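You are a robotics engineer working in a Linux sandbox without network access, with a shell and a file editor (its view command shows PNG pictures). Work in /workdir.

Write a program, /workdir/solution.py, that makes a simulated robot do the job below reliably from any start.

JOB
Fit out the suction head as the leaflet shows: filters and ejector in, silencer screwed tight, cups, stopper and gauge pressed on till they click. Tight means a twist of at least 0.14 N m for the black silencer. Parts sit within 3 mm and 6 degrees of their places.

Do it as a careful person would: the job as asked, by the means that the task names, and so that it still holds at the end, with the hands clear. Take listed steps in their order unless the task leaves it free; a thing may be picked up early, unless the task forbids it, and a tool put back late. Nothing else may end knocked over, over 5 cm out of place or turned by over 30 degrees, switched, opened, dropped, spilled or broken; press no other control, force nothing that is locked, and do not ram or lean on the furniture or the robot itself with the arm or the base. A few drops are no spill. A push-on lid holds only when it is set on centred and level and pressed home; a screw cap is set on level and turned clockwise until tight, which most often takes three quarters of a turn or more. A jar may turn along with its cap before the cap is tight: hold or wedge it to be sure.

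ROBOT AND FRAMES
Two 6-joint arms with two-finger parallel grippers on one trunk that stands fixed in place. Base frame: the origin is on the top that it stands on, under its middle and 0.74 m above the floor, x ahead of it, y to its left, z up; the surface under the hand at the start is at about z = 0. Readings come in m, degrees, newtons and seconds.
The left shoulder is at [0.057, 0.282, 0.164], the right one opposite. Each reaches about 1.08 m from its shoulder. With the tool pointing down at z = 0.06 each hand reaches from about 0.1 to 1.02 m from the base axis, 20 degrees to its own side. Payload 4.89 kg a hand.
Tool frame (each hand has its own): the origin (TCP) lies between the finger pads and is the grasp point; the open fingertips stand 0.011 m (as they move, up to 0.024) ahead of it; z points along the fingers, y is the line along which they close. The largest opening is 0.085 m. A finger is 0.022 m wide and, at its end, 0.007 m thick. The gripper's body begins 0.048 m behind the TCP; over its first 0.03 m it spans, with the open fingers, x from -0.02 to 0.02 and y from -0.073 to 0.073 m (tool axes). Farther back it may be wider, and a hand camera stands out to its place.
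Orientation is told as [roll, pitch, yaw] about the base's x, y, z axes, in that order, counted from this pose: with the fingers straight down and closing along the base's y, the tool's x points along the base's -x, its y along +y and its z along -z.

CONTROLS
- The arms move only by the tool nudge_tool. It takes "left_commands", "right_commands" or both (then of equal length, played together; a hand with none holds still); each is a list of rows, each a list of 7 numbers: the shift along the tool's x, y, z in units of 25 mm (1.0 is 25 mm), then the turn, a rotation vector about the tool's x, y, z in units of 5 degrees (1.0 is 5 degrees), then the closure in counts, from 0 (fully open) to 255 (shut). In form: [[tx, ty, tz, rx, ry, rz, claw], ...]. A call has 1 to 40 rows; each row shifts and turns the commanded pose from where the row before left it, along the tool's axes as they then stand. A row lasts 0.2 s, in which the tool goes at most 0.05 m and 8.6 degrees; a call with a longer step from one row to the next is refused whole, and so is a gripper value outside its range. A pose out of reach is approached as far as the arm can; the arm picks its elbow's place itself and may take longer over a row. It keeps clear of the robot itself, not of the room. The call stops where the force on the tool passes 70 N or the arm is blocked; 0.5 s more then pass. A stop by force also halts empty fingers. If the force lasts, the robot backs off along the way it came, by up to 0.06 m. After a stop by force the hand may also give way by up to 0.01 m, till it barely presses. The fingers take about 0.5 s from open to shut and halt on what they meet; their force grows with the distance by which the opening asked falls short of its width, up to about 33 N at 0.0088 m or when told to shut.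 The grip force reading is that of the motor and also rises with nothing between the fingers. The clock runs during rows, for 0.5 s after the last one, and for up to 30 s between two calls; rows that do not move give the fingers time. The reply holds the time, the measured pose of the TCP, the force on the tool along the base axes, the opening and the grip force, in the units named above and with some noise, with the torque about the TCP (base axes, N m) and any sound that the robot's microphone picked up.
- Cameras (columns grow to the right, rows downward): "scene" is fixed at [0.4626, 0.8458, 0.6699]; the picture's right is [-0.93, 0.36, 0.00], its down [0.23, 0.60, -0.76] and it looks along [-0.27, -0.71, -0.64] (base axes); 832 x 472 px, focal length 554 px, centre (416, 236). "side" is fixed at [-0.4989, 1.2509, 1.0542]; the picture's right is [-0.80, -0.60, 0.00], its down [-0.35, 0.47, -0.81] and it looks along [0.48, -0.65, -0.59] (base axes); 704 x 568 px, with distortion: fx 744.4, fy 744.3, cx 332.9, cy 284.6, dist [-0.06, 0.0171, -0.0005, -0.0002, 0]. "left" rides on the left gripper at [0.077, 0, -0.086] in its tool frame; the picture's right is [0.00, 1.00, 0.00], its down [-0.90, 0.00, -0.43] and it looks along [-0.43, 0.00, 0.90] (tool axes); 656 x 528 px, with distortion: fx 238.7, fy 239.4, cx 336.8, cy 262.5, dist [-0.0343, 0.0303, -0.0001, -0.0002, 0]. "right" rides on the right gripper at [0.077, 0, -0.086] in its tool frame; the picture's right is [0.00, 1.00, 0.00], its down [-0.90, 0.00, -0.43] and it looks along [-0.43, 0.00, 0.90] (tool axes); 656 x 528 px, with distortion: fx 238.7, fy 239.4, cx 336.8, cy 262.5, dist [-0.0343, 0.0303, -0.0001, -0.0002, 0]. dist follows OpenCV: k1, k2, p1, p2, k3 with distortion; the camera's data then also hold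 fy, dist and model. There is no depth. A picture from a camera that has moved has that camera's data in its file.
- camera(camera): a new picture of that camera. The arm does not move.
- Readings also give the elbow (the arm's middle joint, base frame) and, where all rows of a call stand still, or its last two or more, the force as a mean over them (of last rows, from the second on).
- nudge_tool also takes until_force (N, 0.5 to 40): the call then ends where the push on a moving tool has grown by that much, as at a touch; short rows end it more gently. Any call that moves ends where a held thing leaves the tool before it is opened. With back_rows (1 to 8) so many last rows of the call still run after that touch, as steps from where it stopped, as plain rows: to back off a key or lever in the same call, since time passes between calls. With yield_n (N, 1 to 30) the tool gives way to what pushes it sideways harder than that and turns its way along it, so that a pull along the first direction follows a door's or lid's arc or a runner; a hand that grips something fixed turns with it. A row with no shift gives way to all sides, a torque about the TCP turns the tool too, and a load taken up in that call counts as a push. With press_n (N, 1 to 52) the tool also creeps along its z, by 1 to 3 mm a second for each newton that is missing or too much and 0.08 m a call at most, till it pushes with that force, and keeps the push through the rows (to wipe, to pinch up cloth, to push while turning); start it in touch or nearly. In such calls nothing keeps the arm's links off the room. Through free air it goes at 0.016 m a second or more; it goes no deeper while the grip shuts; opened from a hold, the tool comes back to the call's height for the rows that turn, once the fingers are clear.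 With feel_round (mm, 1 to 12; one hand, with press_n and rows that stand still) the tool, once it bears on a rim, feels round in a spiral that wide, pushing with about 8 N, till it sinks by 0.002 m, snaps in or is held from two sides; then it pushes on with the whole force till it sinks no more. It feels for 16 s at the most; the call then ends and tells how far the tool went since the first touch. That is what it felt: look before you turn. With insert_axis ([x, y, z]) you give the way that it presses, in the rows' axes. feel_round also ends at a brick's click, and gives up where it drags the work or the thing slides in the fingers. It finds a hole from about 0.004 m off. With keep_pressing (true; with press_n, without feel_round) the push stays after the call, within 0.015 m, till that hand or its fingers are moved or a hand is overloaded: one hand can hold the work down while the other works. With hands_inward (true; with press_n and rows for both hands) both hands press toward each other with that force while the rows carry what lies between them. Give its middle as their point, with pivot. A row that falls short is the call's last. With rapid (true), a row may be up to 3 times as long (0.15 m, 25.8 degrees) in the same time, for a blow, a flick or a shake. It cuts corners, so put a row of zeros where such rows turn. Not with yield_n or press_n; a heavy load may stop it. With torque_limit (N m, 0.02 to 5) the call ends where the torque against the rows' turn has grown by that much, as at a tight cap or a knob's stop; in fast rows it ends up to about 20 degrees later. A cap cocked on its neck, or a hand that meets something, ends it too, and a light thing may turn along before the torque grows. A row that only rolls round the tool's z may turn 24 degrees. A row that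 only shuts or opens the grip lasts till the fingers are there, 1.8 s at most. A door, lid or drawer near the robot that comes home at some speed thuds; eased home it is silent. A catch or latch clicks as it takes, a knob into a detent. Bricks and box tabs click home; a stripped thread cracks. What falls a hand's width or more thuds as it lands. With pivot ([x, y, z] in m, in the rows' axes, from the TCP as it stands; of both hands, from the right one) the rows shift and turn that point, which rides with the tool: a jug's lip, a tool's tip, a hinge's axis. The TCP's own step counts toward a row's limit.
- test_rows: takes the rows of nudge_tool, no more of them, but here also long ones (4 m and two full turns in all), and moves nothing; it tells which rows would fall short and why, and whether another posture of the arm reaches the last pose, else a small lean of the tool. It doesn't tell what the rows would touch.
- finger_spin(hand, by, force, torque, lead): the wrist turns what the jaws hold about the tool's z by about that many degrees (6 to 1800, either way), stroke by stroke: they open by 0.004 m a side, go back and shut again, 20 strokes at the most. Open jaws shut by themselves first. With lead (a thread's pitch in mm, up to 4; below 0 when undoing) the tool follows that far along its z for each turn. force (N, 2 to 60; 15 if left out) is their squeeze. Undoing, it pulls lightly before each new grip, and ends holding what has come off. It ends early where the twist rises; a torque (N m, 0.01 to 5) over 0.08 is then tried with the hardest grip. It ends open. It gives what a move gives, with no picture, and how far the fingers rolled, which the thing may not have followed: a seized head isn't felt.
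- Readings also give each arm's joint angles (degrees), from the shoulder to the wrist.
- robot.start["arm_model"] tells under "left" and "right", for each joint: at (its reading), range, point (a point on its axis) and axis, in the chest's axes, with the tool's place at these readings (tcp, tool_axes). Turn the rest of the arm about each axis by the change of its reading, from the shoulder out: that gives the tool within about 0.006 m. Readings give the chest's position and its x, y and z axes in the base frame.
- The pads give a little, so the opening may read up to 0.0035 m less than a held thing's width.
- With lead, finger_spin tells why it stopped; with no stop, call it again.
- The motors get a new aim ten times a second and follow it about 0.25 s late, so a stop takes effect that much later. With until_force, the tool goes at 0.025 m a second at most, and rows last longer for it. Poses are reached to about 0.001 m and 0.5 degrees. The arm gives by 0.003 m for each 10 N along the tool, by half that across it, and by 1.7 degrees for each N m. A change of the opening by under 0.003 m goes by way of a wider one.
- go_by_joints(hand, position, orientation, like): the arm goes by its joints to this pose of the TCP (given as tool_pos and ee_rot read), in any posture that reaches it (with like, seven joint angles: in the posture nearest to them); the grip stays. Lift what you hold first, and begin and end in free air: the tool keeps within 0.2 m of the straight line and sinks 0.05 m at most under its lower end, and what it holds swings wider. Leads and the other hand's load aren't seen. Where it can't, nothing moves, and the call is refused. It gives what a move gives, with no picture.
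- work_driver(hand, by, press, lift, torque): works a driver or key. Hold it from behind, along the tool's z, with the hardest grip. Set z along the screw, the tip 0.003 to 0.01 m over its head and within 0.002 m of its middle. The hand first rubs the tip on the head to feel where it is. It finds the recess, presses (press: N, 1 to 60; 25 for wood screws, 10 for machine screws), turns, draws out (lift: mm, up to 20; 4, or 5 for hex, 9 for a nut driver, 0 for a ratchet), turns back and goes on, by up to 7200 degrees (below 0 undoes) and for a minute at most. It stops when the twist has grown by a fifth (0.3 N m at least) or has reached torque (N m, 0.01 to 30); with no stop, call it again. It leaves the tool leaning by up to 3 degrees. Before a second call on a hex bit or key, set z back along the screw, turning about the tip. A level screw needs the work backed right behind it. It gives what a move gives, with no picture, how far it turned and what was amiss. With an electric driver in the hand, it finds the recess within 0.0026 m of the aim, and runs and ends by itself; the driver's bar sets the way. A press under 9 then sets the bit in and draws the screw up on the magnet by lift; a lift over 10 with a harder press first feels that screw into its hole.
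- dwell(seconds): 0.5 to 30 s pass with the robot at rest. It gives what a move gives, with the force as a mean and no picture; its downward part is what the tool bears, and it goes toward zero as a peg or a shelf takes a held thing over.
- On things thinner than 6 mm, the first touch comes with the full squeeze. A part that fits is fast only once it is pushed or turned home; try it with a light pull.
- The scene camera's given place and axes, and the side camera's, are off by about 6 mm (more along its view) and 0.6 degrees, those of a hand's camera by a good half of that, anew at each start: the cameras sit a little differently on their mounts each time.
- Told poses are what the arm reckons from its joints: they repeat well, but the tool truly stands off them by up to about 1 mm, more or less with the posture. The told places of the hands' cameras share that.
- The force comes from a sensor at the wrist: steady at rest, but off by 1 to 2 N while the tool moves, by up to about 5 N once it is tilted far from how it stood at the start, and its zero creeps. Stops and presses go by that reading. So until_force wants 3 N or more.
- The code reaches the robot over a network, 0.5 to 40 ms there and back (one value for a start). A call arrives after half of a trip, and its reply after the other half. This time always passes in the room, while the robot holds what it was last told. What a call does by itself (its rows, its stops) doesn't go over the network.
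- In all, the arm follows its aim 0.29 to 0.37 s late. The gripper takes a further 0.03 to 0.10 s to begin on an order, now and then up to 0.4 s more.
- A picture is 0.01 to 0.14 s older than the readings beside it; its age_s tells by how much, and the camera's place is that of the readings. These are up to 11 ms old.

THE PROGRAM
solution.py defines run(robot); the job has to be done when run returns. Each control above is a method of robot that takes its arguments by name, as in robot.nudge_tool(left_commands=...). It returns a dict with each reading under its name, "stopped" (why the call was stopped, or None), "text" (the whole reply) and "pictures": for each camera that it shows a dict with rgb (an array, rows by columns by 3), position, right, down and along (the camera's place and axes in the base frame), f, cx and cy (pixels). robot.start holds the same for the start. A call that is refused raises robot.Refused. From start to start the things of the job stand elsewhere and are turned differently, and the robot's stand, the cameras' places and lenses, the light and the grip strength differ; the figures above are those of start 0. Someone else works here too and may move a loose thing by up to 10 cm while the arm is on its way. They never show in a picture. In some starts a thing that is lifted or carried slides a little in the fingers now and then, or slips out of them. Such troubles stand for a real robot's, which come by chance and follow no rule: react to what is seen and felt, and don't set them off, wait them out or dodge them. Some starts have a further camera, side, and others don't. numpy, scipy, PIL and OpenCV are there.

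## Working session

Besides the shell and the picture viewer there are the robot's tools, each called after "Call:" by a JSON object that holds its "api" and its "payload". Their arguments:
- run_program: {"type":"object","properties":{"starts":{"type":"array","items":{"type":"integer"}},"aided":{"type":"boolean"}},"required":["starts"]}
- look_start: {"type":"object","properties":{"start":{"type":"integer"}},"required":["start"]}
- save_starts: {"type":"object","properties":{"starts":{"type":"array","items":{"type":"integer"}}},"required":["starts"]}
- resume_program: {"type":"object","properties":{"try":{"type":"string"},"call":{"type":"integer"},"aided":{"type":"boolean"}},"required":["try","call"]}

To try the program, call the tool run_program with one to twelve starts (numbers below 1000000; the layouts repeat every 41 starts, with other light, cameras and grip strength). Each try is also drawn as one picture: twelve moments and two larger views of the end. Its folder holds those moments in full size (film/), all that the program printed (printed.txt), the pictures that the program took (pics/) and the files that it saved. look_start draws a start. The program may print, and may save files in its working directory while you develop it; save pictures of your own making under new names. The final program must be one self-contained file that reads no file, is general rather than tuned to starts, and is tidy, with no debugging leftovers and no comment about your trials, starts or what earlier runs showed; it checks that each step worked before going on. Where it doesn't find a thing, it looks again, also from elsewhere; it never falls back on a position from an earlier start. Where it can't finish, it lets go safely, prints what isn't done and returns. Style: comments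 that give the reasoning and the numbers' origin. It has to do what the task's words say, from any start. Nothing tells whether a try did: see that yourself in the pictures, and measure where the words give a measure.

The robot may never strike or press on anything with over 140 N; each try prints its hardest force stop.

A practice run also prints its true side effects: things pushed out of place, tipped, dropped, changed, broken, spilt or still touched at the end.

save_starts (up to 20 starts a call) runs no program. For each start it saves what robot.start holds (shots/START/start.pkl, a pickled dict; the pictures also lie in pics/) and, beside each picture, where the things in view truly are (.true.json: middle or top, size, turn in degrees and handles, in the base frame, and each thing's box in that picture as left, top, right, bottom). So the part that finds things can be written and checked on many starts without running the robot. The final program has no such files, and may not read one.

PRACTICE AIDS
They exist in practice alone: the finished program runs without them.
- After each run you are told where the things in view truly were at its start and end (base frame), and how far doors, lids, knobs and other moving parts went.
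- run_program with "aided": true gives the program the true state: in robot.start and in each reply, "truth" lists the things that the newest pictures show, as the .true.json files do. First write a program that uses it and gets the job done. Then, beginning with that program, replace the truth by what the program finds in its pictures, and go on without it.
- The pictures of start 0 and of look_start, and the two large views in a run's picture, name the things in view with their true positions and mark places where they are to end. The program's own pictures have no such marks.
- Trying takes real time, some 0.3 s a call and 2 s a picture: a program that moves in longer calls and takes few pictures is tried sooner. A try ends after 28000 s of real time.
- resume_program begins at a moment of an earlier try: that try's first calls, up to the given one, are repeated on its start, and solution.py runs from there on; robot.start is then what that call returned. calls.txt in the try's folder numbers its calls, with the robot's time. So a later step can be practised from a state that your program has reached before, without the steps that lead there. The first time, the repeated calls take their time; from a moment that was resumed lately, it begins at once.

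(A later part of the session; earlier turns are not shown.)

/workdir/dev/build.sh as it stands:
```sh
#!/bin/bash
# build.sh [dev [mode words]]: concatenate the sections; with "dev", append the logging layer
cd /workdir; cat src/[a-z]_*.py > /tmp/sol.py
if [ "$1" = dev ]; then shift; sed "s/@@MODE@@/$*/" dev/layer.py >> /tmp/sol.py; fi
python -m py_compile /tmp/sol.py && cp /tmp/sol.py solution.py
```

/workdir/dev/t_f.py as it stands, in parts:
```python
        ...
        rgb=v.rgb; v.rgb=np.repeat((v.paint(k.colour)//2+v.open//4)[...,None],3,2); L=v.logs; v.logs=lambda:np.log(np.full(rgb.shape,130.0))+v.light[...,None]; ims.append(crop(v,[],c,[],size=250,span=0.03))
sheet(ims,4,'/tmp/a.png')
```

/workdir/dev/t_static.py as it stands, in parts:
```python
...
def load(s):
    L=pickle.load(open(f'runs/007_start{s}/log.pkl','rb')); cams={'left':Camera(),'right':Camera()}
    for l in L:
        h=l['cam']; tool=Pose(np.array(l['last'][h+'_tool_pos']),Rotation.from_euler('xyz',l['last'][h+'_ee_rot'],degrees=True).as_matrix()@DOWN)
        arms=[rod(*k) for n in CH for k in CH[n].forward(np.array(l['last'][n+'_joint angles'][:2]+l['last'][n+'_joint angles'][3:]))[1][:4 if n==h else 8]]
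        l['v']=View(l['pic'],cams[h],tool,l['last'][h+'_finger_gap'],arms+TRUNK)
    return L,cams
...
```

```bash
cd /workdir; cat src/d_plan.py src/e_bench.py
```

```text
# ------------------------------------------------------------------ planning

TRAVEL_HEIGHT = 0.1     # for the lowest point in transit; the fitted silencer's top is at 0.079
PLAYS = np.array([14, 7, 4]) * MM       # how much wider than the part the fingers open; less if crowded
SHUT = 2 * MM       # the opening for pushing

# aim is "fit" or "fasten" (the goal is a port), "turn" (the part as it is to be set down),
# "free" (it is set down wherever it can be) or "shove" (the tool's pose after the push).
Plan = namedtuple("Plan", "cost arm part hold play pick goal aim", defaults=[None] * 7)


@functools.lru_cache(None)
def holds(kind, lean, rough):
    """Ways to hold a part that leans so far from the fingers' line, each with its cost.

    A long line of contact keeps the part from turning between the pads. A rough hold is
    only good enough to carry it.
    """
    axis = np.array([np.sin(np.radians(lean)), 0, -np.cos(np.radians(lean))])
    low, high = kind.grip
    along, found = np.outer(np.linspace(low - high, high - low, 41) / 2, axis), []
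    for aside, depth in itertools.product((0, -4, 4, -7, 7) + (-11, 11) * rough,
                                          (-4, -1, 1.5) * rough + (3, 4.5, 6, 8, 10, 12)):
        middle = np.array([aside * MM, 0, -depth * MM])
        on_pad = (np.abs((middle + along)[:, 0]) < 10 * MM) & ((middle + along)[:, 2] < -0.5 * MM)
        contact = on_pad.mean() * (high - low)
        if contact > (3 if rough else 6) * MM:
            centre = middle + tip_reach(kind.width) * UP + (kind.length - low - high) / 2 * axis
            found.append(((max(16 * MM - contact, 0) / (8 * MM)) ** 2 + (aside / 7) ** 2, Part(kind, centre, axis)))
    return found


def stances(part, lean):
    """The tool's axes all round a part, and what their tilt costs. The pads close about level."""
    level = unit(cross(UP, part.axis)) if abs(part.axis[2]) < 0.999 else across(part.axis)
    frame = np.column_stack([cross(part.axis, level), level, -part.axis])
    axes = frame @ turn(-UP, np.arange(0, 360, 15)[:, None]) @ turn(Y, lean)
    tilts = np.degrees(np.arccos(np.clip(-axes[:, 2, 2], -1, 1)))
    usable = (tilts < 62) & (np.abs(axes[:, 2, 1]) < 0.55)
    return axes[usable], ((tilts / 35) ** 2 + 15 * axes[:, 2, 1] ** 2)[usable]


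def from_foot(points):
    """How far each point is from the first axis of the nearer arm."""
    return np.hypot(points[..., 0] - FOOT[0], np.abs(points[..., 1]) + FOOT[1])


def lifted(pose, by):
    """The pose raised along the pads' faces, so that they slide past the part.

    Next to an arm's foot its shoulder is in the way, so there the tool backs off along its axis.
    """
    way = UP - pose.R[:, 1] * pose.R[2, 1] if from_foot(pose.p) > 0.15 else pose.R[:, 2]
    return pose.moved(way * by / way[2])


def hover(pose, part):
    """The pose above this one at which the fingers and the part are at travelling height."""
    return lifted(pose, TRAVEL_HEIGHT - min(part.rims()[:, 2].min(), pose.p[2] - 0.02))


def aligned(pose, hold, goal):
    """The pose, changed as little as will do to bring the held part onto its goal."""
    axes = Rotation.align_vectors([goal.axis], [pose.R @ hold.axis])[0].as_matrix() @ pose.R
    return Pose(goal.centre - axes @ hold.centre, axes)


def crowding(room, wanted):
    """The cost of having less room than wanted."""
    return np.where(room > wanted / 10, 3 * (1 - np.minimum(room / wanted, 1)) ** 2, np.inf)


class Site:
    """A place at which a part is picked or put, and what it costs each arm to stand there.

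    Obstacles rise from the bench, so a gripper that is clear down there is clear straight above.
    wanted is the room that the fingers should have, and slack what may be added to it.
    """

    def __init__(self, part, solids, others, wanted, slack):
        self.part, self.solids, self.others, self.wanted, self.slack = part, solids, others, wanted, slack
        self.stances, self.postures, self.crowdings = {}, {}, {}

    def hemmed(self, shifts):
        """How near the part comes, shifted by each of these, to anything but what it rests on."""
        skin = self.part.skin()
        beside = [solid for solid in self.solids if solid.bounds[1, 2] > skin[:, 2].min() + 3 * MM
                  and solid.distance(self.part.centre) < 0.13]
        return functools.reduce(np.minimum, (solid.distance(skin + shifts[:, None]).min(1) for solid in beside),
                                np.full(len(shifts), 0.02))

    def around(self, lean):
        if lean not in self.stances:
            self.stances[lean] = stances(self.part, lean)
        return self.stances[lean]

    def posture(self, arm, pose):
        """The cost of the arm's links, from down at the part to travelling height."""
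        above = hover(pose, self.part)
        path = [arm.inverse(pose), arm.inverse(above)]
        if path[0] is None or path[1] is None or arm.was_refused(pose) or min(map(arm.leeway, path)) < 0:
            return np.inf
        solids = self.solids + self.others[arm]
        room = min(arm.room(path[0], solids, -0.1 * UP[None]), arm.room(path[1], solids, PALM))
        # An unwound wrist and a short reach make for short ways and small errors.
        return (crowding(room, 0.04) * (1 if room > 0.015 else np.inf) + 0.3 * (path[0][5] / 150) ** 2
                + np.linalg.norm(pose.p - FOOT * arm.mirror) ** 2)

    def crowded(self, hold, play, axes):
        """For each of the tool's axes, the cost of what stands near the fingers and the palm."""
        key = (*hold.centre, *hold.axis, play)
        if key not in self.crowdings:
            places, costs = self.part.centre - axes @ hold.centre, np.zeros(len(axes))
            shut, wide = finger_points(hold.kind.width), finger_points(hold.kind.width + play)
            for points, wanted, rise in ((shut, self.wanted, 0), (PALM, 0.015, 0), (wide, self.wanted, 0),
                                         (wide, self.wanted, 0.02)):
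                free = np.isfinite(costs) & (np.abs(axes[:, 2, 1]) > 0.1 if rise else True)
                if free.any():
                    poses = [lifted(Pose(*pose), rise) for pose in zip(places[free], axes[free])]
                    room = clearance(self.solids, np.array([pose.to_world(points) for pose in poses]), wanted)
                    costs[free] = np.maximum(costs[free], crowding(room.min(1) + self.slack, wanted))
            self.crowdings[key] = costs
        return self.crowdings[key]

    def best(self, hold, play, arm, limit=np.inf):
        """The least cost of this hold here and the tool's pose for it, if that is under the limit."""
        lean, best = round(np.degrees(np.arctan2(hold.axis[0], -hold.axis[2])), 1), (np.inf, None)
        axes, costs = self.around(lean)
        if any(cost + self.postures.get((arm, lean, i), 0) < limit for i, cost in enumerate(costs)):
            costs = costs + self.crowded(hold, play, axes)
            for i in np.argsort(costs):
                if costs[i] + 0.1 < limit:      # the links cost at least that
                    pose = Pose(self.part.centre - axes[i] @ hold.centre, axes[i])
                    # Holds differ by too little to matter to the links, so those are checked once.
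                    if (arm, lean, i) not in self.postures:
                        self.postures[arm, lean, i] = self.posture(arm, pose)
                    if costs[i] + self.postures[arm, lean, i] < limit:
                        best = limit, _ = costs[i] + self.postures[arm, lean, i], pose
        return best


def plan_move(source, target, arms, centred=False, rough=False, limit=np.inf):
    """The cheapest way under the limit to take a part from one site to another in one grip, or None.

    arms gives each arm's own cost. Holds are tried in the order of the least they can cost.
    A centred hold has the part on the tool's axis.
    """
    options = []
    for lean in [0] if centred else range(-180, 180, 15):
        tilts = [site.around(lean)[1] for site in (source, target)]
        if len(tilts[0]) and len(tilts[1]):
            options += [(cost + tilts[0].min() + tilts[1].min(), cost, tilts[1].min(), hold)
                        for cost, hold in holds(source.part.kind, lean, rough) if not (centred and hold.centre[0])]
    best = Plan(limit)
    for least, cost, put_tilt, hold in sorted(options, key=lambda option: option[0]):
        if least + 1 > best.cost:       # the links and the crowding hardly ever cost less than 1
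            break
        for arm, (extra, play) in itertools.product(arms, enumerate(PLAYS[:2 + rough])):
            total = cost + extra + arms[arm]
            pick_cost, pick = source.best(hold, play, arm, best.cost - total - put_tilt)
            if pick:
                total += pick_cost + target.best(hold, min(play, PLAYS[1]), arm, best.cost - total - pick_cost)[0]
                if total < best.cost:
                    best = Plan(total, arm, source.part, hold, play, pick, target.part, "turn")
    return best if best.arm else None


def plan_shove(site, arms):
    """A push with the shut fingers that brings a part out into the open, or None.

    They are set down behind it or, where there is no room for that, on top of it to drag it.
    """
    part, skin, options = site.part, site.part.skin(), []
    fingers, lengths = finger_points(SHUT), np.arange(0, 0.081, 0.004)
    bottom, top = skin[:, 2].min(), skin[:, 2].max()
    for degrees in range(0, 360, 15):
        way, side = heading(degrees), heading(degrees + 90)
        rooms = site.hemmed(np.outer(lengths, way))
        passable = (np.minimum.accumulate(rooms) > min(rooms[0], 0) - 0.5 * MM) & (lengths > 0.015)
        cramped = np.maximum(0.16 - from_foot(part.centre + np.outer(lengths, way)), 0) / 0.01
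        costs = np.where(passable, (0.02 - rooms) / (4 * MM) + cramped + lengths / 0.04, np.inf)
        push = lengths[costs.argmin()] * way
        for yaw, pitch, shift in itertools.product(range(0, 360, 90), (0, -25, 25, -45, 45), (0, -6 * MM, 6 * MM)):
            axes = turn(UP, degrees + yaw) @ turn(Y, pitch) @ DOWN
            blade = fingers @ axes.T
            tip = blade[blade[:, 2] < blade[:, 2].min() + 0.1 * MM].mean(0)
            cost = costs.min() + abs(pitch) / 25 + abs(shift) / 0.012
            wedging = 10 * max(-axes[:, 2] @ way, 0)        # fingers that lean over the part may jam it
            for height in np.arange(bottom + 3 * MM, top - 3 * MM, 4 * MM):
                front = ((blade - tip) @ way)[blade[:, 2] - tip[2] < top - height].max()
                back = ((part.centre - skin) @ way)[skin[:, 2] > height].max()
                place = part.centre * [1, 1, 0] + height * UP - (front + back + 3 * MM) * way + shift * side
                options.append((cost + wedging + height / top, Pose(place - tip, axes), push + 3 * MM * way))
            # The arm's give turns 1.5 mm into some 5 N.
            place = skin[skin[:, 2] > top - MM].mean(0) - 1.5 * MM * UP + 3 * MM * way + shift * side
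            options.append((cost + 4, Pose(place - tip, axes), push))
    for cost, start, push in sorted(options, key=lambda option: option[0]):
        way = np.linspace(0 * push, push, 9)[:, None]
        if np.isfinite(cost) and all(clearance(site.solids, start.to_world(points) + way, 0.01).min() > room
                                     for points, room in ((fingers, 2 * MM), (PALM, 6 * MM))):
            for arm in sorted(arms, key=arms.get):
                if np.isfinite(site.posture(arm, start) + site.posture(arm, start.moved(push))):
                    return Plan(cost, arm, part, pick=start, goal=start.moved(push), aim="shove")
    return None


# Ways for the camera to look, in the tool's axes: along the fingers, 28 degrees towards them,
# and as far to each side. Any two are about 30 degrees apart and clear of the open fingers.
SIGHTS = unit(np.array([(0, 0, 1), (-0.47, 0, 0.88), (-0.2, 0.47, 0.86), (-0.2, -0.47, 0.86)]))


def is_hidden(spot, eye, solids):
    """Whether one of the solids, other than those at the spot, stands in the line of sight."""
    others = [solid for solid in solids if solid.distance(spot) > 3 * MM]
    return clearance(others, np.linspace(spot, eye, 40)[3:], 0.01).min() < 3 * MM


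class Bench:
    """What is known of the bench, and the planning that needs it."""
    CREDIBLE = 0.25     # parts fit by 0.3 to 0.9 and shadows seldom by this much
    AWKWARD = 11        # a plan that costs more has next to no room or hold

    def __init__(self, arms):
        self.arms = arms
        self.head = None
        self.screens = []       # tall things: walls, leaflet and bin
        self.supports = []      # what parts may lie on: head and trays
        self.loose = []         # parts seen and hunches, the best fitting first
        self.fitted = {}        # by kind and port

    def bounds(self):
        """The corners of the bench top, which reaches 0.65 m to each side of the head."""
        return np.array([0.02, self.head.p[1] - 0.64]), self.head.p[:2] + [0.43, 0.64]

    def seat(self, kind, port, head):
        return resting(kind, head.to_world([*PORTS[port, :2], kind.seat]))

    def open_ports(self, kind):
        return [port for port in dict(STEPS)[kind] if (kind, port) not in self.fitted]

    def port_under(self, part):
        """The open port in which the part stands, though perhaps not yet home; or None."""
        for port in self.open_ports(part.kind):
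            off = part.centre - self.seat(part.kind, port, self.head).centre
            if np.hypot(*off[:2]) < 3 * MM and abs(off[2]) < 7 * MM and angle(part.axis, UP) < 12:
                return port
        return None

    def note(self, parts):
        """Take in parts just seen. A credible one takes the place of what was known there."""
        for new in sorted(parts, key=lambda part: part.fit):
            there = [old for old in self.loose if (new.contains(old.centre) or old.contains(new.centre))
                     and (new.kind is old.kind or new.fit > old.fit + 0.15)]
            if new.fit > self.CREDIBLE or not there:
                self.loose = [old for old in self.loose if not any(old is part for part in there)] + [new]
        self.loose.sort(key=lambda part: -part.fit)

    def explains(self, part, found):
        """Whether that is only another reading of a fitted part, or of one found that fits better."""
        rivals = [other for other in self.fitted.values() if other.kind is part.kind or other.kind.fixing != "drop"]
        rivals += [other for other in found if other.kind is not part.kind and other.fit > part.fit + 0.05]
        return any(other.contains(part.centre) for other in rivals)

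    def forget(self, part):
        self.loose = [other for other in self.loose if other is not part]

    def solids(self, without=None):
        parts = [part for part in self.loose if part.fit > self.CREDIBLE and self.open_ports(part.kind)
                 and not (without and without.contains(part.centre))]
        return (TRUNK + self.screens + self.supports
                + [solid for part in parts + list(self.fitted.values()) for solid in part.solids()])

    def other(self, arm):
        return self.arms[1 - self.arms.index(arm)]

    def parked(self, arm):
        """The other arm, where it rests while this one works."""
        other = self.other(arm)
        return other.solids(other.inverse(other.rest))

    def viewpoints(self, arm, spot, distance, like):
        """Two clear poses from which the arm's camera sees the spot, or None.

        Best are those at about that distance, with the tool upright and turned like these axes.
        """
        solids, hand = self.solids() + self.parked(arm), np.vstack([PALM, finger_points(arm.WIDE)])
        options = []
        for yaw, pitch, extra in itertools.product(range(0, 360, 30), (0, 25, -20, 45), (0, 0.03, 0.08)):
            axes = turn(UP, yaw) @ turn(Y, pitch) @ DOWN
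            cost = abs(pitch) / 20 + angle(axes[:, 1], like[:, 1]) / 120 + extra / 0.04
            options.append((cost, axes, distance + extra))
        for strict, (_, axes, far) in itertools.product((True, False), sorted(options, key=lambda option: option[0])):
            poses = []
            for way in SIGHTS @ axes.T:
                pose = Pose(spot - far * way - axes @ LENS, axes)
                joints = arm.reach(pose) if way[2] < -0.6 and not arm.was_refused(pose) else None
                if joints is not None and arm.room(joints, solids, hand) > 0.02:
                    if not (strict and is_hidden(spot, spot - far * way, solids)):
                        poses.append(pose)
                if len(poses) == 2:
                    return poses
        return None

    def site(self, part, without, slack=0.0):
        """The fingers want less room at a port, whose place is known better than a loose part's."""
        wanted = 7 * MM if self.port_under(part) is None else 4 * MM
        return Site(part, self.solids(without), {arm: self.parked(arm) for arm in self.arms}, wanted, slack)

    def plan_fitting(self, part, arms, origin=None, limit=np.inf):
        """The best way to a free port, or None. A silencer is held on the axis that it turns about."""
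        source, best = self.site(part, origin or part), None
        for port in self.open_ports(part.kind):
            if limit > 5:       # anything cheaper is good enough
                target = self.site(self.seat(part.kind, port, self.head), origin or part)
                plan = plan_move(source, target, arms, part.kind.fixing == "screw", limit=limit)
                if plan:
                    best, limit = plan._replace(goal=port, aim="fit"), plan.cost
        return best

    def free_spots(self, near, without):
        """A few places on the bare bench with room to work in, the nearest first."""
        spots = grid(np.arange(0.2, 0.5, 0.02), np.arange(-0.5, 0.5, 0.02), [0])
        room = np.min([solid.distance(spots + 2 * MM * UP) for solid in self.solids(without)], axis=0)
        costs = np.linalg.norm(spots - near, axis=1) + 8 * np.maximum(0.06 - room, 0)
        costs += 3 * np.maximum(0.3 - from_foot(spots), 0)
        costs[(room < 0.03) | (np.abs(spots[:, 1] - self.head.p[1]) > 0.58)] = np.inf
        for _ in range(5):
            if np.isfinite(costs.min()):
                spot = spots[costs.argmin()]
                costs[np.linalg.norm(spots - spot, axis=1) < 0.08] = np.inf
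                yield spot

    def plan_turning(self, part, arms):
        """A way to set the part down elsewhere, standing or else lying, from where it can go on."""
        source, anyone = self.site(part, part), dict.fromkeys(self.arms, 0)
        if not plan_move(source, source, arms):
            return None
        spots, headings = list(self.free_spots(part.centre, part)), ring(1, 8)
        lying = [tilted(way, min(part.kind.rests, key=lambda tilt: abs(tilt - 90))) for way in headings]
        if part.axis[2] < -0.5:
            # Upside down: let go just over the bench and well past its balance, it falls on its side.
            goals = [resting(part.kind, spot + 5 * MM * UP, tilted(way, 115)) for spot in spots for way in headings]
            return next(filter(None, (plan_move(source, self.site(goal, part), arms) for goal in goals)), None)
        for axes in ([UP], lying):
            for spot, axis in itertools.product(spots, axes):
                target = self.site(resting(part.kind, spot, axis), part)
                plan = plan_move(source, target, arms)
                if plan and (self.plan_fitting(target.part, anyone, part) if axis is UP
                             else self.goes_on(target, part)):
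                    return plan
        return None

    def goes_on(self, site, origin):
        """Whether a part that lies at this site can be stood up, on the spot or on its port."""
        anyone, part = dict.fromkeys(self.arms, 0), site.part
        standing = self.site(resting(part.kind, part.centre * [1, 1, 0]), origin)
        return bool(plan_move(site, standing, anyone, limit=self.AWKWARD)
                    or self.plan_fitting(part, anyone, origin, self.AWKWARD))

    def plan(self, part, arms, stubborn):
        """What to do with a part: fit it or, where that is awkward or impossible, better how it lies.

        A stubborn part has been tried for in vain, so it is pushed to another place first.
        """
        kind, port, site = part.kind, self.port_under(part), self.site(part, part)
        if port is not None and kind.fixing != "drop":
            # It may be fast already, so it is not pulled out but pressed or turned where it is.
            site = self.site(self.seat(kind, port, self.head).moved((part.at(0)[2] - kind.seat) * UP), part)
            plan = plan_move(site, site, arms, kind.fixing == "screw")
            return plan and plan._replace(part=part, goal=port, aim="fasten")
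        shove = stubborn and port is None and plan_shove(site, arms)
        if shove and shove.cost < 6:        # else it would end up no better placed
            return shove
        best = self.plan_fitting(part, arms)
        if best and best.cost < self.AWKWARD:
            return best
        detour = self.plan_turning(part, arms)
        if detour and (not best or detour.cost < best.cost - 1):
            best = detour
        if not best or site.hemmed(0 * UP[None])[0] < 0.015:
            # A part that is in the way, or else this one, is carried out into the open.
            for mover in self.neighbours(part) + [part]:
                there = self.site(mover, mover)
                rough = plan_move(there, there, arms, rough=True, limit=best.cost - 3 if best else np.inf)
                best = rough._replace(aim="free") if rough else best
        return best or plan_shove(site, arms)

    def neighbours(self, part):
        """The loose parts that leave the fingers no room beside this one."""
        return [other for other in self.loose if other.fit > 0.4 and not part.contains(other.centre)
                and min(solid.distance(part.skin()).min() for solid in other.solids()) < 0.02]
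```

```bash
cd /workdir; dev/build.sh; wc -l solution.py; tail -12 solution.py; grep -n -i "trial\|start 0\|earlier run\|debug\|truth\|open(\|pickle" solution.py; awk 'length>118' solution.py
```

```text
2166 solution.py
        self.attempt(self.go, self.active, self.active.rest)
        left = [f"{len(self.bench.open_ports(kind))} x {kind.name}" for kind in KINDS if self.bench.open_ports(kind)]
        print("Not done: " + ", ".join(left) + "." if left else "Done: all parts are fitted.")


def run(robot):
    job = Job(robot)
    try:
        job.work()
    except (Stuck, Setback, robot.Refused) as reason:
        print(f"Giving up: {reason}.")
    job.finish()
584:        trials = best + grid(*[np.arange(-(s // d), s // d + 1) * d for s, d in zip(spans, steps)])
585:        yaw = np.radians(trials[:, 2:])
589:            return np.stack([trials[:, :1] + x * np.cos(yaw) - y * np.sin(yaw),
590:                             trials[:, 1:2] + x * np.sin(yaw) + y * np.cos(yaw), z + 0 * yaw], -1)
593:        best, spans, steps = trials[scores.argmax()], steps * 1.01, steps / 2
699:    trials = (centre + grid(span, span, [0]))[:, None]
700:    contrast = np.log(at(trials + around * (radius + 1.2 * MM)) / at(trials + around * (radius - 1.2 * MM)))
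702:    centre, radii = trials[contrast.argmax(), 0], radius + np.arange(-1.5, 1.51, 0.1) * MM
776:        shift and tilt are how far the truth may lie from a start: along the frame's axes,
```

Call:
{"api": "run_program", "payload": {"starts": [31,32,33,34,35]}}

```text
start 31: the program ran to its end; ended at 907 s after 510 calls; force stops 0; side effects: none; picture: runs/023_start31/film.png
truly, at the start (base frame, m): white filter middle [0.084, -0.269, 0.012], turned 140.0 degrees; white filter middle [0.337, -0.294, 0.018], turned -128.0 degrees; white filter middle [0.491, -0.267, 0.012], turned -10.0 degrees; white filter middle [0.428, -0.311, 0.012], turned 55.0 degrees; white filter middle [0.262, -0.153, 0.012], turned 146.0 degrees; white filter middle [0.241, -0.444, 0.012], turned 120.0 degrees; green ejector cartridge middle [0.111, -0.179, 0.018], turned 59.0 degrees; large suction cup middle [0.301, -0.014, 0.017], turned 179.0 degrees; small suction cup middle [0.379, 0.092, 0.017], turned -131.0 degrees; large suction cup middle [0.443, 0.283, 0.017], turned 151.0 degrees; large suction cup middle [0.234, 0.423, 0.017], turned 77.0 degrees; small suction cup middle [0.252, 0.331, 0.023], turned -173.0 degrees; large suction cup middle [0.427, 0.407, 0.017], turned 114.0 degrees; black silencer middle [0.232, -0.339, 0.025], turned -113.0 degrees; red stopper middle [0.322, -0.146, 0.013], turned -104.0 degrees; vacuum gauge middle [0.394, -0.119, 0.017], turned -10.0 degrees
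truly, at the end (base frame, m): white filter middle [0.263, 0.114, 0.051], turned 95.0 degrees; white filter middle [0.263, -0.005, 0.051], turned 100.0 degrees; white filter middle [0.207, 0.114, 0.051], turned 115.0 degrees; white filter middle [0.263, 0.055, 0.051], turned 166.0 degrees; green ejector cartridge middle [0.261, -0.062, 0.054], turned 134.0 degrees; large suction cup middle [0.207, -0.004, 0.058], turned 148.0 degrees; small suction cup middle [0.207, 0.055, 0.058], turned -145.0 degrees; large suction cup middle [0.263, -0.004, 0.058], turned -49.0 degrees; large suction cup middle [0.207, 0.114, 0.058], turned -58.0 degrees; small suction cup middle [0.263, 0.055, 0.058], turned -127.0 degrees; large suction cup middle [0.263, 0.114, 0.058], turned 69.0 degrees; black silencer middle [0.261, -0.062, 0.06], turned -7.0 degrees; red stopper middle [0.207, -0.062, 0.051], turned -88.0 degrees; vacuum gauge middle [0.235, -0.118, 0.055], turned -10.0 degrees; parts bin middle [0.545, -0.53, 0.063], turned -90.0 degrees; filter board middle [0.305, -0.285, 0.011], turned -90.0 degrees
Setback: the large cup slipped out of the fingers.
Done: all parts are fitted.

start 32: the program ran to its end; ended at 898 s after 504 calls; force stops 0; side effects: none; picture: runs/023_start32/film.png
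truly, at the start (base frame, m): white filter middle [0.499, -0.259, 0.012], turned 110.0 degrees; white filter middle [0.419, -0.082, 0.012], turned 14.0 degrees; white filter middle [0.362, -0.355, 0.018], turned -90.0 degrees; white filter middle [0.608, -0.253, 0.012], turned 106.0 degrees; white filter middle [0.221, -0.226, 0.012], turned -105.0 degrees; white filter middle [0.382, -0.124, 0.012], turned 50.0 degrees; green ejector cartridge middle [0.361, -0.322, 0.024], turned -74.0 degrees; large suction cup middle [0.205, 0.254, 0.017], turned 170.0 degrees; small suction cup middle [0.376, 0.4, 0.017], turned -66.0 degrees; large suction cup middle [0.388, 0.123, 0.023], turned -117.0 degrees; large suction cup middle [0.546, 0.276, 0.017], turned -125.0 degrees; small suction cup middle [0.143, 0.138, 0.017], turned 145.0 degrees; large suction cup middle [0.463, 0.205, 0.017], turned 100.0 degrees; black silencer middle [0.295, -0.497, 0.019], turned 57.0 degrees; red stopper middle [0.187, -0.39, 0.013], turned 74.0 degrees; vacuum gauge middle [0.409, -0.228, 0.023], turned 28.0 degrees
truly, at the end (base frame, m): white filter middle [0.257, -0.054, 0.051], turned 154.0 degrees; white filter middle [0.257, 0.064, 0.051], turned 43.0 degrees; white filter middle [0.313, -0.054, 0.051], turned -3.0 degrees; white filter middle [0.257, 0.004, 0.051], turned 105.0 degrees; white filter middle [0.313, 0.063, 0.051], turned -105.0 degrees; white filter middle [0.313, 0.005, 0.051], turned 65.0 degrees; green ejector cartridge middle [0.311, -0.112, 0.054], turned -113.0 degrees; large suction cup middle [0.313, -0.054, 0.058], turned 51.0 degrees; small suction cup middle [0.313, 0.005, 0.058], turned -109.0 degrees; large suction cup middle [0.257, -0.054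, 0.058], turned -132.0 degrees; large suction cup middle [0.313, 0.064, 0.058], turned -79.0 degrees; small suction cup middle [0.257, 0.005, 0.058], turned 145.0 degrees; large suction cup middle [0.257, 0.064, 0.058], turned 71.0 degrees; black silencer middle [0.311, -0.112, 0.06], turned -176.0 degrees; red stopper middle [0.257, -0.112, 0.051], turned -120.0 degrees; vacuum gauge middle [0.285, -0.168, 0.055], turned 57.0 degrees
Setback: something is in the small cup's way.
Done: all parts are fitted.

start 33: the program ran to its end; ended at 1381 s after 719 calls; force stops 0; side effects: none; picture: runs/023_start33/film.png
truly, at the start (base frame, m): white filter middle [0.537, -0.21, 0.012], turned 36.0 degrees; white filter middle [0.5, -0.204, 0.012], turned -35.0 degrees; white filter middle [0.396, 0.024, 0.012], turned -83.0 degrees; white filter middle [0.426, -0.107, 0.006], turned 149.0 degrees; white filter middle [0.283, -0.103, 0.006], turned -178.0 degrees; white filter middle [0.136, -0.053, 0.012], turned 8.0 degrees; green ejector cartridge middle [0.189, -0.263, 0.018], turned 0.0 degrees; large suction cup middle [0.175, 0.212, 0.017], turned 54.0 degrees; small suction cup middle [0.428, 0.184, 0.017], turned 172.0 degrees; large suction cup middle [0.3, 0.34, 0.023], turned 72.0 degrees; large suction cup middle [0.373, 0.141, 0.017], turned -97.0 degrees; small suction cup middle [0.398, -0.043, 0.017], turned -101.0 degrees; large suction cup middle [0.343, 0.471, 0.017], turned 134.0 degrees; black silencer middle [0.13, -0.259, 0.019], turned -87.0 degrees; red stopper middle [0.418, -0.129, 0.019], turned 151.0 degrees; vacuum gauge middle [0.326, -0.416, 0.017], turned 98.0 degrees
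truly, at the end (base frame, m): white filter middle [0.257, 0.164, 0.051], turned 8.0 degrees; white filter middle [0.257, 0.104, 0.051], turned 9.0 degrees; white filter middle [0.312, 0.046, 0.051], turned -84.0 degrees; white filter middle [0.257, 0.045, 0.051], turned 147.0 degrees; white filter middle [0.313, 0.164, 0.051], turned 147.0 degrees; white filter middle [0.313, 0.104, 0.051], turned 22.0 degrees; green ejector cartridge middle [0.311, -0.013, 0.054], turned 135.0 degrees; large suction cup middle [0.313, 0.046, 0.058], turned -51.0 degrees; small suction cup middle [0.257, 0.105, 0.058], turned 158.0 degrees; large suction cup middle [0.257, 0.164, 0.058], turned 42.0 degrees; large suction cup middle [0.257, 0.046, 0.058], turned -127.0 degrees; small suction cup middle [0.313, 0.105, 0.058], turned -116.0 degrees; large suction cup middle [0.313, 0.164, 0.058], turned 73.0 degrees; black silencer middle [0.311, -0.012, 0.06], turned 19.0 degrees; red stopper middle [0.257, -0.012, 0.051], turned -148.0 degrees; vacuum gauge middle [0.285, -0.068, 0.055], turned 143.0 degrees
Setback: the fingers did not close on the silencer.
Setback: the fingers did not close on the silencer.
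Setback: the fingers did not close on the silencer.
Done: all parts are fitted.

start 34: the program ran to its end; ended at 892 s after 524 calls; force stops 0; side effects: none; picture: runs/023_start34/film.png
truly, at the start (base frame, m): white filter middle [0.16, -0.274, 0.012], turned -148.0 degrees; white filter middle [0.319, -0.333, 0.018], turned -34.0 degrees; white filter middle [0.203, -0.098, 0.012], turned 130.0 degrees; white filter middle [0.474, -0.293, 0.012], turned -141.0 degrees; white filter middle [0.432, 0.059, 0.012], turned -79.0 degrees; white filter middle [0.425, -0.049, 0.012], turned 36.0 degrees; green ejector cartridge middle [0.393, -0.265, 0.024], turned 154.0 degrees; large suction cup middle [0.263, 0.262, 0.023], turned -49.0 degrees; small suction cup middle [0.371, 0.082, 0.017], turned -44.0 degrees; large suction cup middle [0.409, 0.256, 0.016], turned -121.0 degrees; large suction cup middle [0.334, 0.528, 0.017], turned 34.0 degrees; small suction cup middle [0.28, 0.455, 0.017], turned 17.0 degrees; large suction cup middle [0.474, 0.372, 0.017], turned 68.0 degrees; black silencer middle [0.276, -0.178, 0.025], turned -42.0 degrees; red stopper middle [0.372, 0.015, 0.013], turned -70.0 degrees; vacuum gauge middle [0.144, -0.146, 0.017], turned -115.0 degrees
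truly, at the end (base frame, m): white filter middle [0.257, 0.164, 0.051], turned 48.0 degrees; white filter middle [0.313, 0.164, 0.051], turned 138.0 degrees; white filter middle [0.257, 0.105, 0.051], turned -81.0 degrees; white filter middle [0.313, 0.046, 0.051], turned -80.0 degrees; green ejector cartridge middle [0.311, -0.013, 0.054], turned -161.0 degrees; large suction cup middle [0.313, 0.046, 0.058], turned -63.0 degrees; small suction cup middle [0.257, 0.105, 0.058], turned -48.0 degrees; large suction cup middle [0.257, 0.046, 0.058], turned -177.0 degrees; large suction cup middle [0.313, 0.164, 0.058], turned -41.0 degrees; small suction cup middle [0.313, 0.105, 0.058], turned -150.0 degrees; large suction cup middle [0.257, 0.164, 0.058], turned 24.0 degrees; black silencer middle [0.311, -0.012, 0.06], turned -8.0 degrees; red stopper middle [0.257, -0.012, 0.051], turned -40.0 degrees; vacuum gauge middle [0.285, -0.068, 0.055], turned -100.0 degrees; parts bin middle [0.595, -0.48, 0.063], turned -90.0 degrees; cup board middle [0.282, 0.298, 0.007], turned -54.0 degrees
Setback: the filter slipped out of the fingers.
Setback: something is in the small cup's way.
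Done: all parts are fitted.

start 35: the program ran to its end; ended at 924 s after 511 calls; force stops 0; side effects: none; picture: runs/023_start35/film.png
truly, at the start (base frame, m): white filter middle [0.437, -0.122, 0.012], turned -52.0 degrees; white filter middle [0.451, -0.084, 0.012], turned -14.0 degrees; white filter middle [0.426, -0.399, 0.018], turned -128.0 degrees; white filter middle [0.232, -0.22, 0.012], turned -6.0 degrees; white filter middle [0.404, -0.137, 0.012], turned 174.0 degrees; white filter middle [0.468, -0.222, 0.012], turned -142.0 degrees; green ejector cartridge middle [0.419, -0.228, 0.005], turned 180.0 degrees; large suction cup middle [0.351, 0.094, 0.017], turned -152.0 degrees; small suction cup middle [0.151, 0.159, 0.017], turned -48.0 degrees; large suction cup middle [0.24, 0.368, 0.017], turned -80.0 degrees; large suction cup middle [0.47, 0.232, 0.017], turned 86.0 degrees; small suction cup middle [0.108, 0.086, 0.017], turned 109.0 degrees; large suction cup middle [0.363, -0.049, 0.017], turned -7.0 degrees; black silencer middle [0.392, -0.199, 0.019], turned -138.0 degrees; red stopper middle [0.303, -0.286, 0.019], turned 99.0 degrees; vacuum gauge middle [0.514, -0.336, 0.017], turned 104.0 degrees
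truly, at the end (base frame, m): white filter middle [0.313, -0.054, 0.051], turned -23.0 degrees; white filter middle [0.313, 0.063, 0.051], turned 0.0 degrees; white filter middle [0.313, 0.005, 0.051], turned -67.0 degrees; white filter middle [0.257, 0.064, 0.051], turned 10.0 degrees; white filter middle [0.257, 0.005, 0.051], turned -157.0 degrees; white filter middle [0.257, -0.054, 0.051], turned -111.0 degrees; green ejector cartridge middle [0.311, -0.112, 0.054], turned 8.0 degrees; large suction cup middle [0.313, -0.054, 0.058], turned 118.0 degrees; small suction cup middle [0.257, 0.005, 0.058], turned -33.0 degrees; large suction cup middle [0.313, 0.064, 0.058], turned 99.0 degrees; large suction cup middle [0.257, 0.064, 0.058], turned 41.0 degrees; small suction cup middle [0.313, 0.005, 0.058], turned 140.0 degrees; large suction cup middle [0.257, -0.054, 0.058], turned -36.0 degrees; black silencer middle [0.311, -0.112, 0.06], turned -102.0 degrees; red stopper middle [0.257, -0.112, 0.051], turned 39.0 degrees; vacuum gauge middle [0.285, -0.168, 0.055], turned 134.0 degrees
Done: all parts are fitted.
```

```bash
cd /workdir; ls runs/023_start31 runs/023_start31/film; head -5 runs/023_start32/calls.txt | cut -c1-400; wc -l runs/023_start3*/calls.txt; cmp solution.py runs/023_start31/solution.py && echo same
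```

```text
runs/023_start31:
calls.txt
film
film.png
pics
printed.txt
solution.py

runs/023_start31/film:
00_0s.png
01_23s.png
02_52s.png
03_89s.png
04_149s.png
05_189s.png
06_240s.png
07_320s.png
08_402s.png
09_566s.png
10_700s.png
11_907s.png
1 1.7 s nudge_tool
2 1.8 s test_rows
3 4.7 s nudge_tool
4 6.3 s nudge_tool
5 6.4 s test_rows
  510 runs/023_start31/calls.txt
  504 runs/023_start32/calls.txt
  719 runs/023_start33/calls.txt
  524 runs/023_start34/calls.txt
  511 runs/023_start35/calls.txt
 2768 total
same
```

View /workdir/runs/023_start31/film.png

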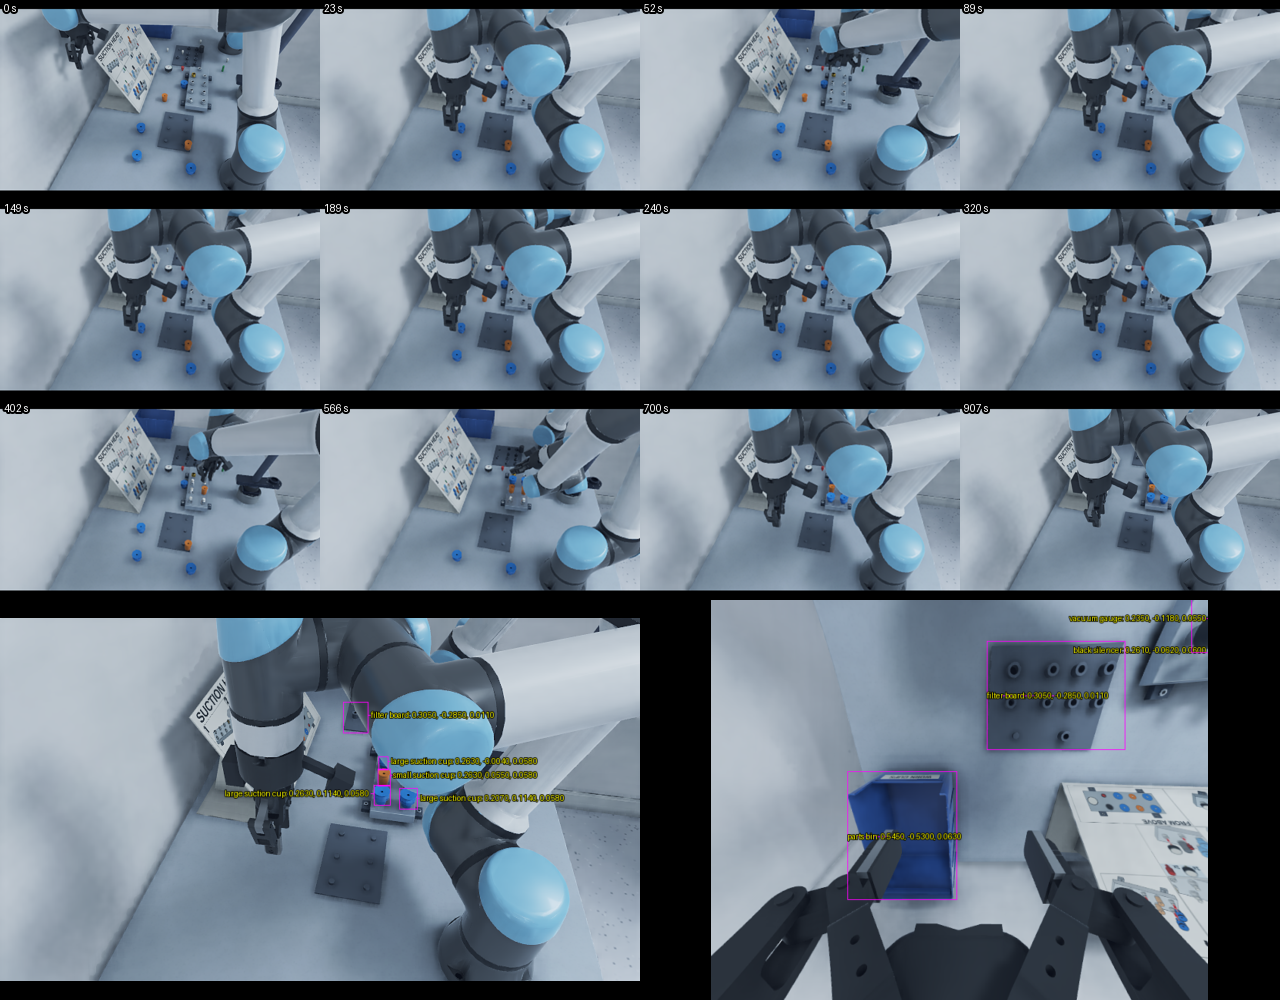

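```bash
cd /workdir; ls runs/023_start31/pics | head -20; ls runs/023_start31/pics | wc -l; grep camera runs/023_start31/calls.txt | awk '{printf "%s:%s ", $1, $2}'; echo; cat runs/023_start31/pics/$(ls runs/023_start31/pics | grep json | sed -n 40p) | head -40
```

```text
000_left.json
000_left.png
000_right.json
000_right.png
000_scene.json
000_scene.png
000_side.json
000_side.png
010_left.json
010_left.png
014_left.json
014_left.png
017_left.json
017_left.png
020_left.json
020_left.png
024_left.json
024_left.png
027_left.json
027_left.png
220
9:9.2 12:11.2 15:13.2 18:15.6 21:17.8 24:20.0 29:23.3 32:25.3 35:27.3 38:29.7 41:31.9 44:34.1 49:46.3 52:48.3 55:51.9 58:53.9 61:57.5 64:59.5 67:63.1 70:65.1 75:77.5 78:79.3 81:82.9 84:84.9 87:88.5 90:90.5 93:94.2 96:96.2 99:129.7 102:131.3 116:162.5 119:164.1 122:168.5 125:170.2 140:199.5 143:201.1 146:205.1 149:206.7 164:233.1 167:234.7 170:239.9 173:241.5 187:273.1 190:274.7 193:277.2 196:278.8 210:324.5 213:326.1 216:331.7 219:333.5 233:364.9 236:366.5 241:375.3 244:376.9 252:390.4 258:401.6 261:404.4 264:406.0 272:419.9 277:429.2 280:431.9 283:433.5 291:462.7 297:473.9 300:477.6 303:479.2 312:490.9 315:492.7 318:498.7 321:500.3 329:515.1 337:529.9 340:531.6 348:554.1 354:566.4 357:571.2 360:572.9 368:589.9 373:599.3 376:603.0 379:604.6 387:616.5 392:625.8 397:632.1 400:633.7 415:663.8 418:665.4 421:668.6 424:670.2 432:690.4 440:702.3 443:703.9 451:720.9 457:824.8 460:826.9 463:828.5 471:853.4 476:862.4 479:865.2 482:867.0 490:883.1 496:894.5 499:896.5 502:898.3 505:900.6 508:902.4 
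{"position": [0.2235, -0.0707, 0.1924], "right": [-0.8666, 0.4989, 0.0055], "down": [0.4513, 0.7792, 0.4352], "along": [0.2128, 0.3795, -0.9004], "f": 238.7, "cx": 336.8, "cy": 262.5, "fy": 239.4, "dist": [-0.0343, 0.0303, -0.0001, -0.0002, 0], "model": "radial", "age_s": 0.051}
```

```bash
cd /workdir; cat > dev/headpics.py <<'EOF'
"""headpics.py RUN hx hy t0 t1 [max]: crops round the head from the program's own pictures between two times."""
import sys, json, glob, os, numpy as np, cv2
run, hx, hy, t0, t1 = sys.argv[1], *map(float, sys.argv[2:6])
n = int(sys.argv[6]) if len(sys.argv) > 6 else 6
half = float(sys.argv[7]) if len(sys.argv) > 7 else 0.11
times = {int(l.split()[0]): float(l.split()[1]) for l in open(f'runs/{run}/calls.txt')}
tiles = []
for f in sorted(glob.glob(f'runs/{run}/pics/*.json')):
    k = int(os.path.basename(f).split('_')[0])
    if k == 0: continue
    # picture numbers run ahead of the call numbers; match by order
cams = [int(l.split()[0]) for l in open(f'runs/{run}/calls.txt') if l.split()[-1] == 'camera']
files = [f for f in sorted(glob.glob(f'runs/{run}/pics/*.json'), key=lambda f: int(os.path.basename(f).split('_')[0])) if not os.path.basename(f).startswith('000')]
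assert len(cams) == len(files), (len(cams), len(files))
for c, f in zip(cams, files):
    t = times[c]
    if not t0 <= t <= t1: continue
    d = json.load(open(f)); R = np.array([d['right'], d['down'], d['along']])
    q = R @ (np.array([hx, hy, 0.055]) - d['position'])
    if q[2] < 0.05: continue
    u, v = d['cx'] + d['f'] * q[0] / q[2], d['cy'] + d['f'] * q[1] / q[2]
    if not (0 < u < 656 and 0 < v < 450): continue
    im = cv2.imread(f[:-5] + '.png'); r = half * d['f'] / q[2]
    M = np.array([[210 / r, 0, 210 - u * 210 / r], [0, 210 / r, 210 - v * 210 / r]])
    tile = cv2.warpAffine(im, M, (420, 420), flags=cv2.INTER_CUBIC)
    cv2.putText(tile, f'{run} t{t:.0f} #{c}', (4, 16), 0, 0.5, (0, 255, 255), 1)
    tiles.append(tile)
tiles = tiles[-n:]
while len(tiles) % 3: tiles.append(np.zeros((420, 420, 3), np.uint8))
cv2.imwrite(sys.argv[8] if len(sys.argv) > 8 else '/tmp/a.png', np.vstack([np.hstack(tiles[i:i + 3]) for i in range(0, len(tiles), 3)]))
EOF
python dev/headpics.py 023_start31 0.235 0.055 300 402 6 0.11 /tmp/a.png; grep camera runs/023_start34/calls.txt | awk '{printf "%s:%s ", $1, $2}'; echo;  grep camera runs/023_start32/calls.txt | awk '{printf "%s:%s ", $1, $2}'
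```

```text
9:9.4 12:11.4 15:13.5 18:15.9 21:18.1 24:20.3 29:23.6 32:25.6 35:27.7 38:30.1 41:32.3 44:34.5 49:47.0 52:49.0 55:52.6 58:54.6 61:58.3 64:60.3 67:63.9 70:65.9 75:78.3 78:80.4 81:84.0 84:86.0 87:89.6 90:91.6 93:95.3 96:97.3 99:131.6 102:133.2 113:146.4 116:148.0 119:151.6 122:153.4 125:167.2 128:169.0 143:205.9 146:207.7 160:231.1 163:232.7 166:236.2 169:237.8 183:261.9 186:263.5 189:267.3 192:268.9 206:293.1 209:294.7 212:299.9 215:301.6 230:333.0 233:334.6 236:338.1 239:339.8 254:377.5 257:379.1 260:382.1 263:383.7 277:421.7 280:423.3 283:425.9 286:427.5 294:447.7 300:455.1 307:464.0 310:465.6 313:467.6 316:469.2 324:493.2 329:502.6 334:511.7 337:513.5 345:528.9 350:538.4 353:541.0 356:542.6 364:559.9 369:569.3 372:573.6 375:575.2 383:595.9 388:605.5 391:608.8 394:610.4 402:622.1 407:631.7 410:635.4 413:637.0 421:649.5 426:658.9 431:664.4 434:666.0 448:692.8 451:694.4 454:697.6 457:699.2 465:721.8 472:824.0 475:826.4 478:828.0 486:843.1 491:852.6 494:854.6 497:856.2 505:869.0 510:878.9 513:881.4 516:883.2 519:885.6 522:887.4 
9:9.4 12:11.4 15:13.4 18:15.8 21:18.1 24:20.3 29:23.6 32:25.7 35:27.7 38:30.1 41:32.4 44:34.6 49:47.2 52:49.2 55:52.9 58:54.9 61:58.5 64:60.6 67:64.2 70:66.2 75:79.4 78:81.5 81:85.1 84:87.1 87:90.7 90:92.8 93:96.4 96:98.4 99:132.0 102:133.6 116:160.0 119:161.6 122:166.1 125:167.7 139:194.5 142:196.1 145:203.1 148:204.9 164:251.6 167:253.2 170:256.0 173:257.6 187:308.2 190:309.8 193:312.6 196:314.2 211:341.5 214:343.1 217:348.1 220:349.7 234:386.3 237:387.9 242:396.4 245:398.1 253:411.6 258:421.3 261:425.0 264:426.7 272:438.9 278:445.8 285:454.2 288:455.8 291:458.1 294:459.7 302:475.9 307:485.2 310:487.4 313:489.0 321:515.0 326:525.0 329:529.8 332:531.6 340:545.5 345:555.4 348:558.4 351:560.0 359:573.5 364:582.7 367:587.0 370:589.1 378:601.5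 385:614.6 390:620.9 393:622.5 408:660.2 411:661.8 414:667.2 417:668.9 425:680.7 433:691.8 436:693.4 444:707.2 451:804.4 454:810.7 457:812.5 465:827.6 471:838.6 474:841.4 477:843.0 485:875.6 490:885.9 493:888.3 496:890.1 499:892.4 502:894.2 
```

View /tmp/a.png

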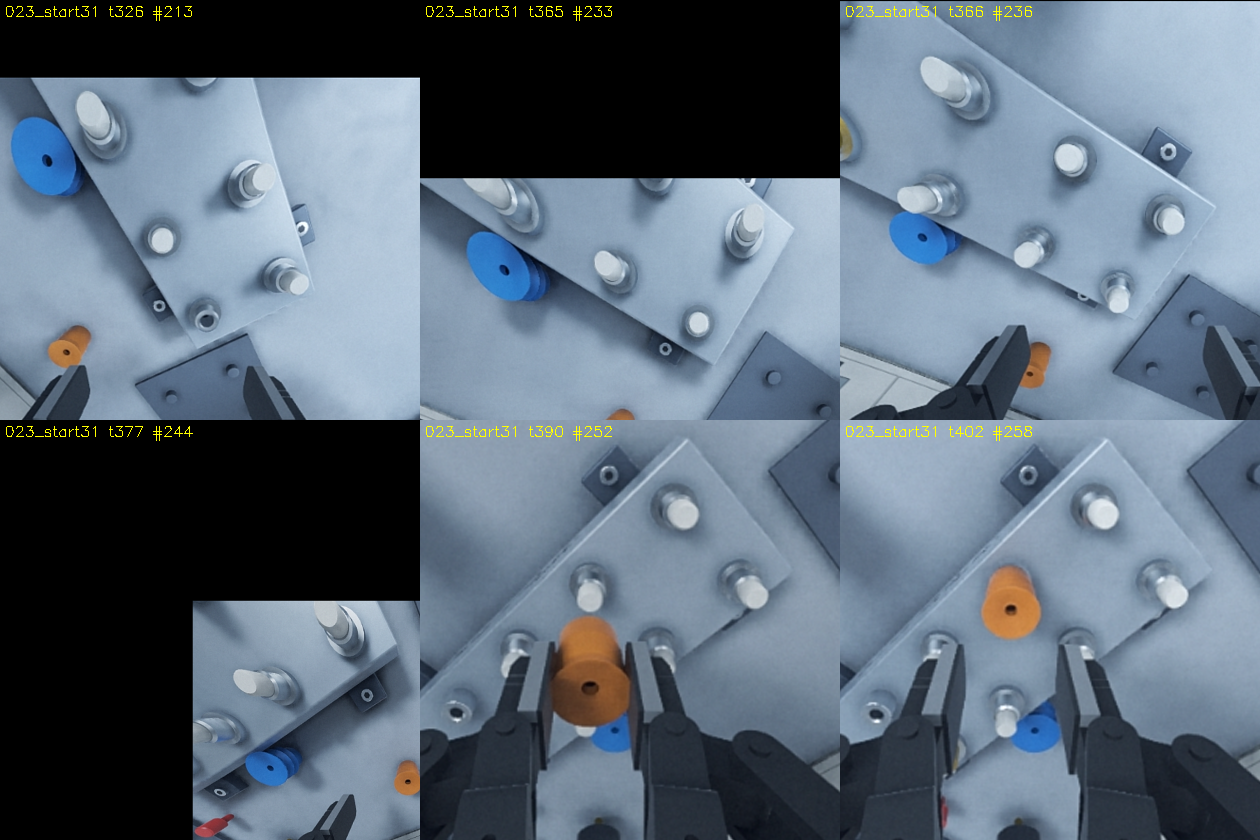

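```bash
cd /workdir; python dev/headpics.py 023_start34 0.285 0.105 415 503 9 0.11 /tmp/a.png; sed -n 286,312p runs/023_start34/calls.txt | tr '\n' ';'; echo; python dev/headpics.py 023_start32 0.285 0.005 380 486 9 0.11 /tmp/b.png; sed -n 264,290p runs/023_start32/calls.txt | tr '\n' ';'
```

```text
286 427.5 s camera;287 438.3 s test_rows;288 439.6 s nudge_tool;289 442.5 s nudge_tool;290 443.6 s nudge_tool;291 445.7 s nudge_tool;292 445.8 s test_rows;293 447.7 s nudge_tool;294 447.7 s camera;295 449.1 s nudge_tool;296 451.0 s nudge_tool;297 453.1 s nudge_tool;298 453.2 s test_rows;299 455.1 s nudge_tool;300 455.1 s camera;301 457.1 s nudge_tool;302 458.8 s nudge_tool;303 459.9 s nudge_tool;304 462.0 s nudge_tool;305 462.1 s test_rows;306 463.9 s nudge_tool;307 464.0 s camera;308 464.1 s test_rows;309 465.6 s nudge_tool;310 465.6 s camera;311 465.9 s test_rows;312 467.6 s nudge_tool;
264 426.7 s camera;265 427.3 s test_rows;266 428.8 s nudge_tool;267 431.9 s nudge_tool;268 433.0 s nudge_tool;269 435.3 s nudge_tool;270 435.4 s test_rows;271 438.9 s nudge_tool;272 438.9 s camera;273 440.4 s nudge_tool;274 442.1 s nudge_tool;275 443.9 s nudge_tool;276 444.1 s test_rows;277 445.7 s nudge_tool;278 445.8 s camera;279 447.8 s nudge_tool;280 449.5 s nudge_tool;281 450.6 s nudge_tool;282 452.6 s nudge_tool;283 452.7 s test_rows;284 454.2 s nudge_tool;285 454.2 s camera;286 454.3 s test_rows;287 455.8 s nudge_tool;288 455.8 s camera;289 456.2 s test_rows;290 458.1 s nudge_tool;
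```

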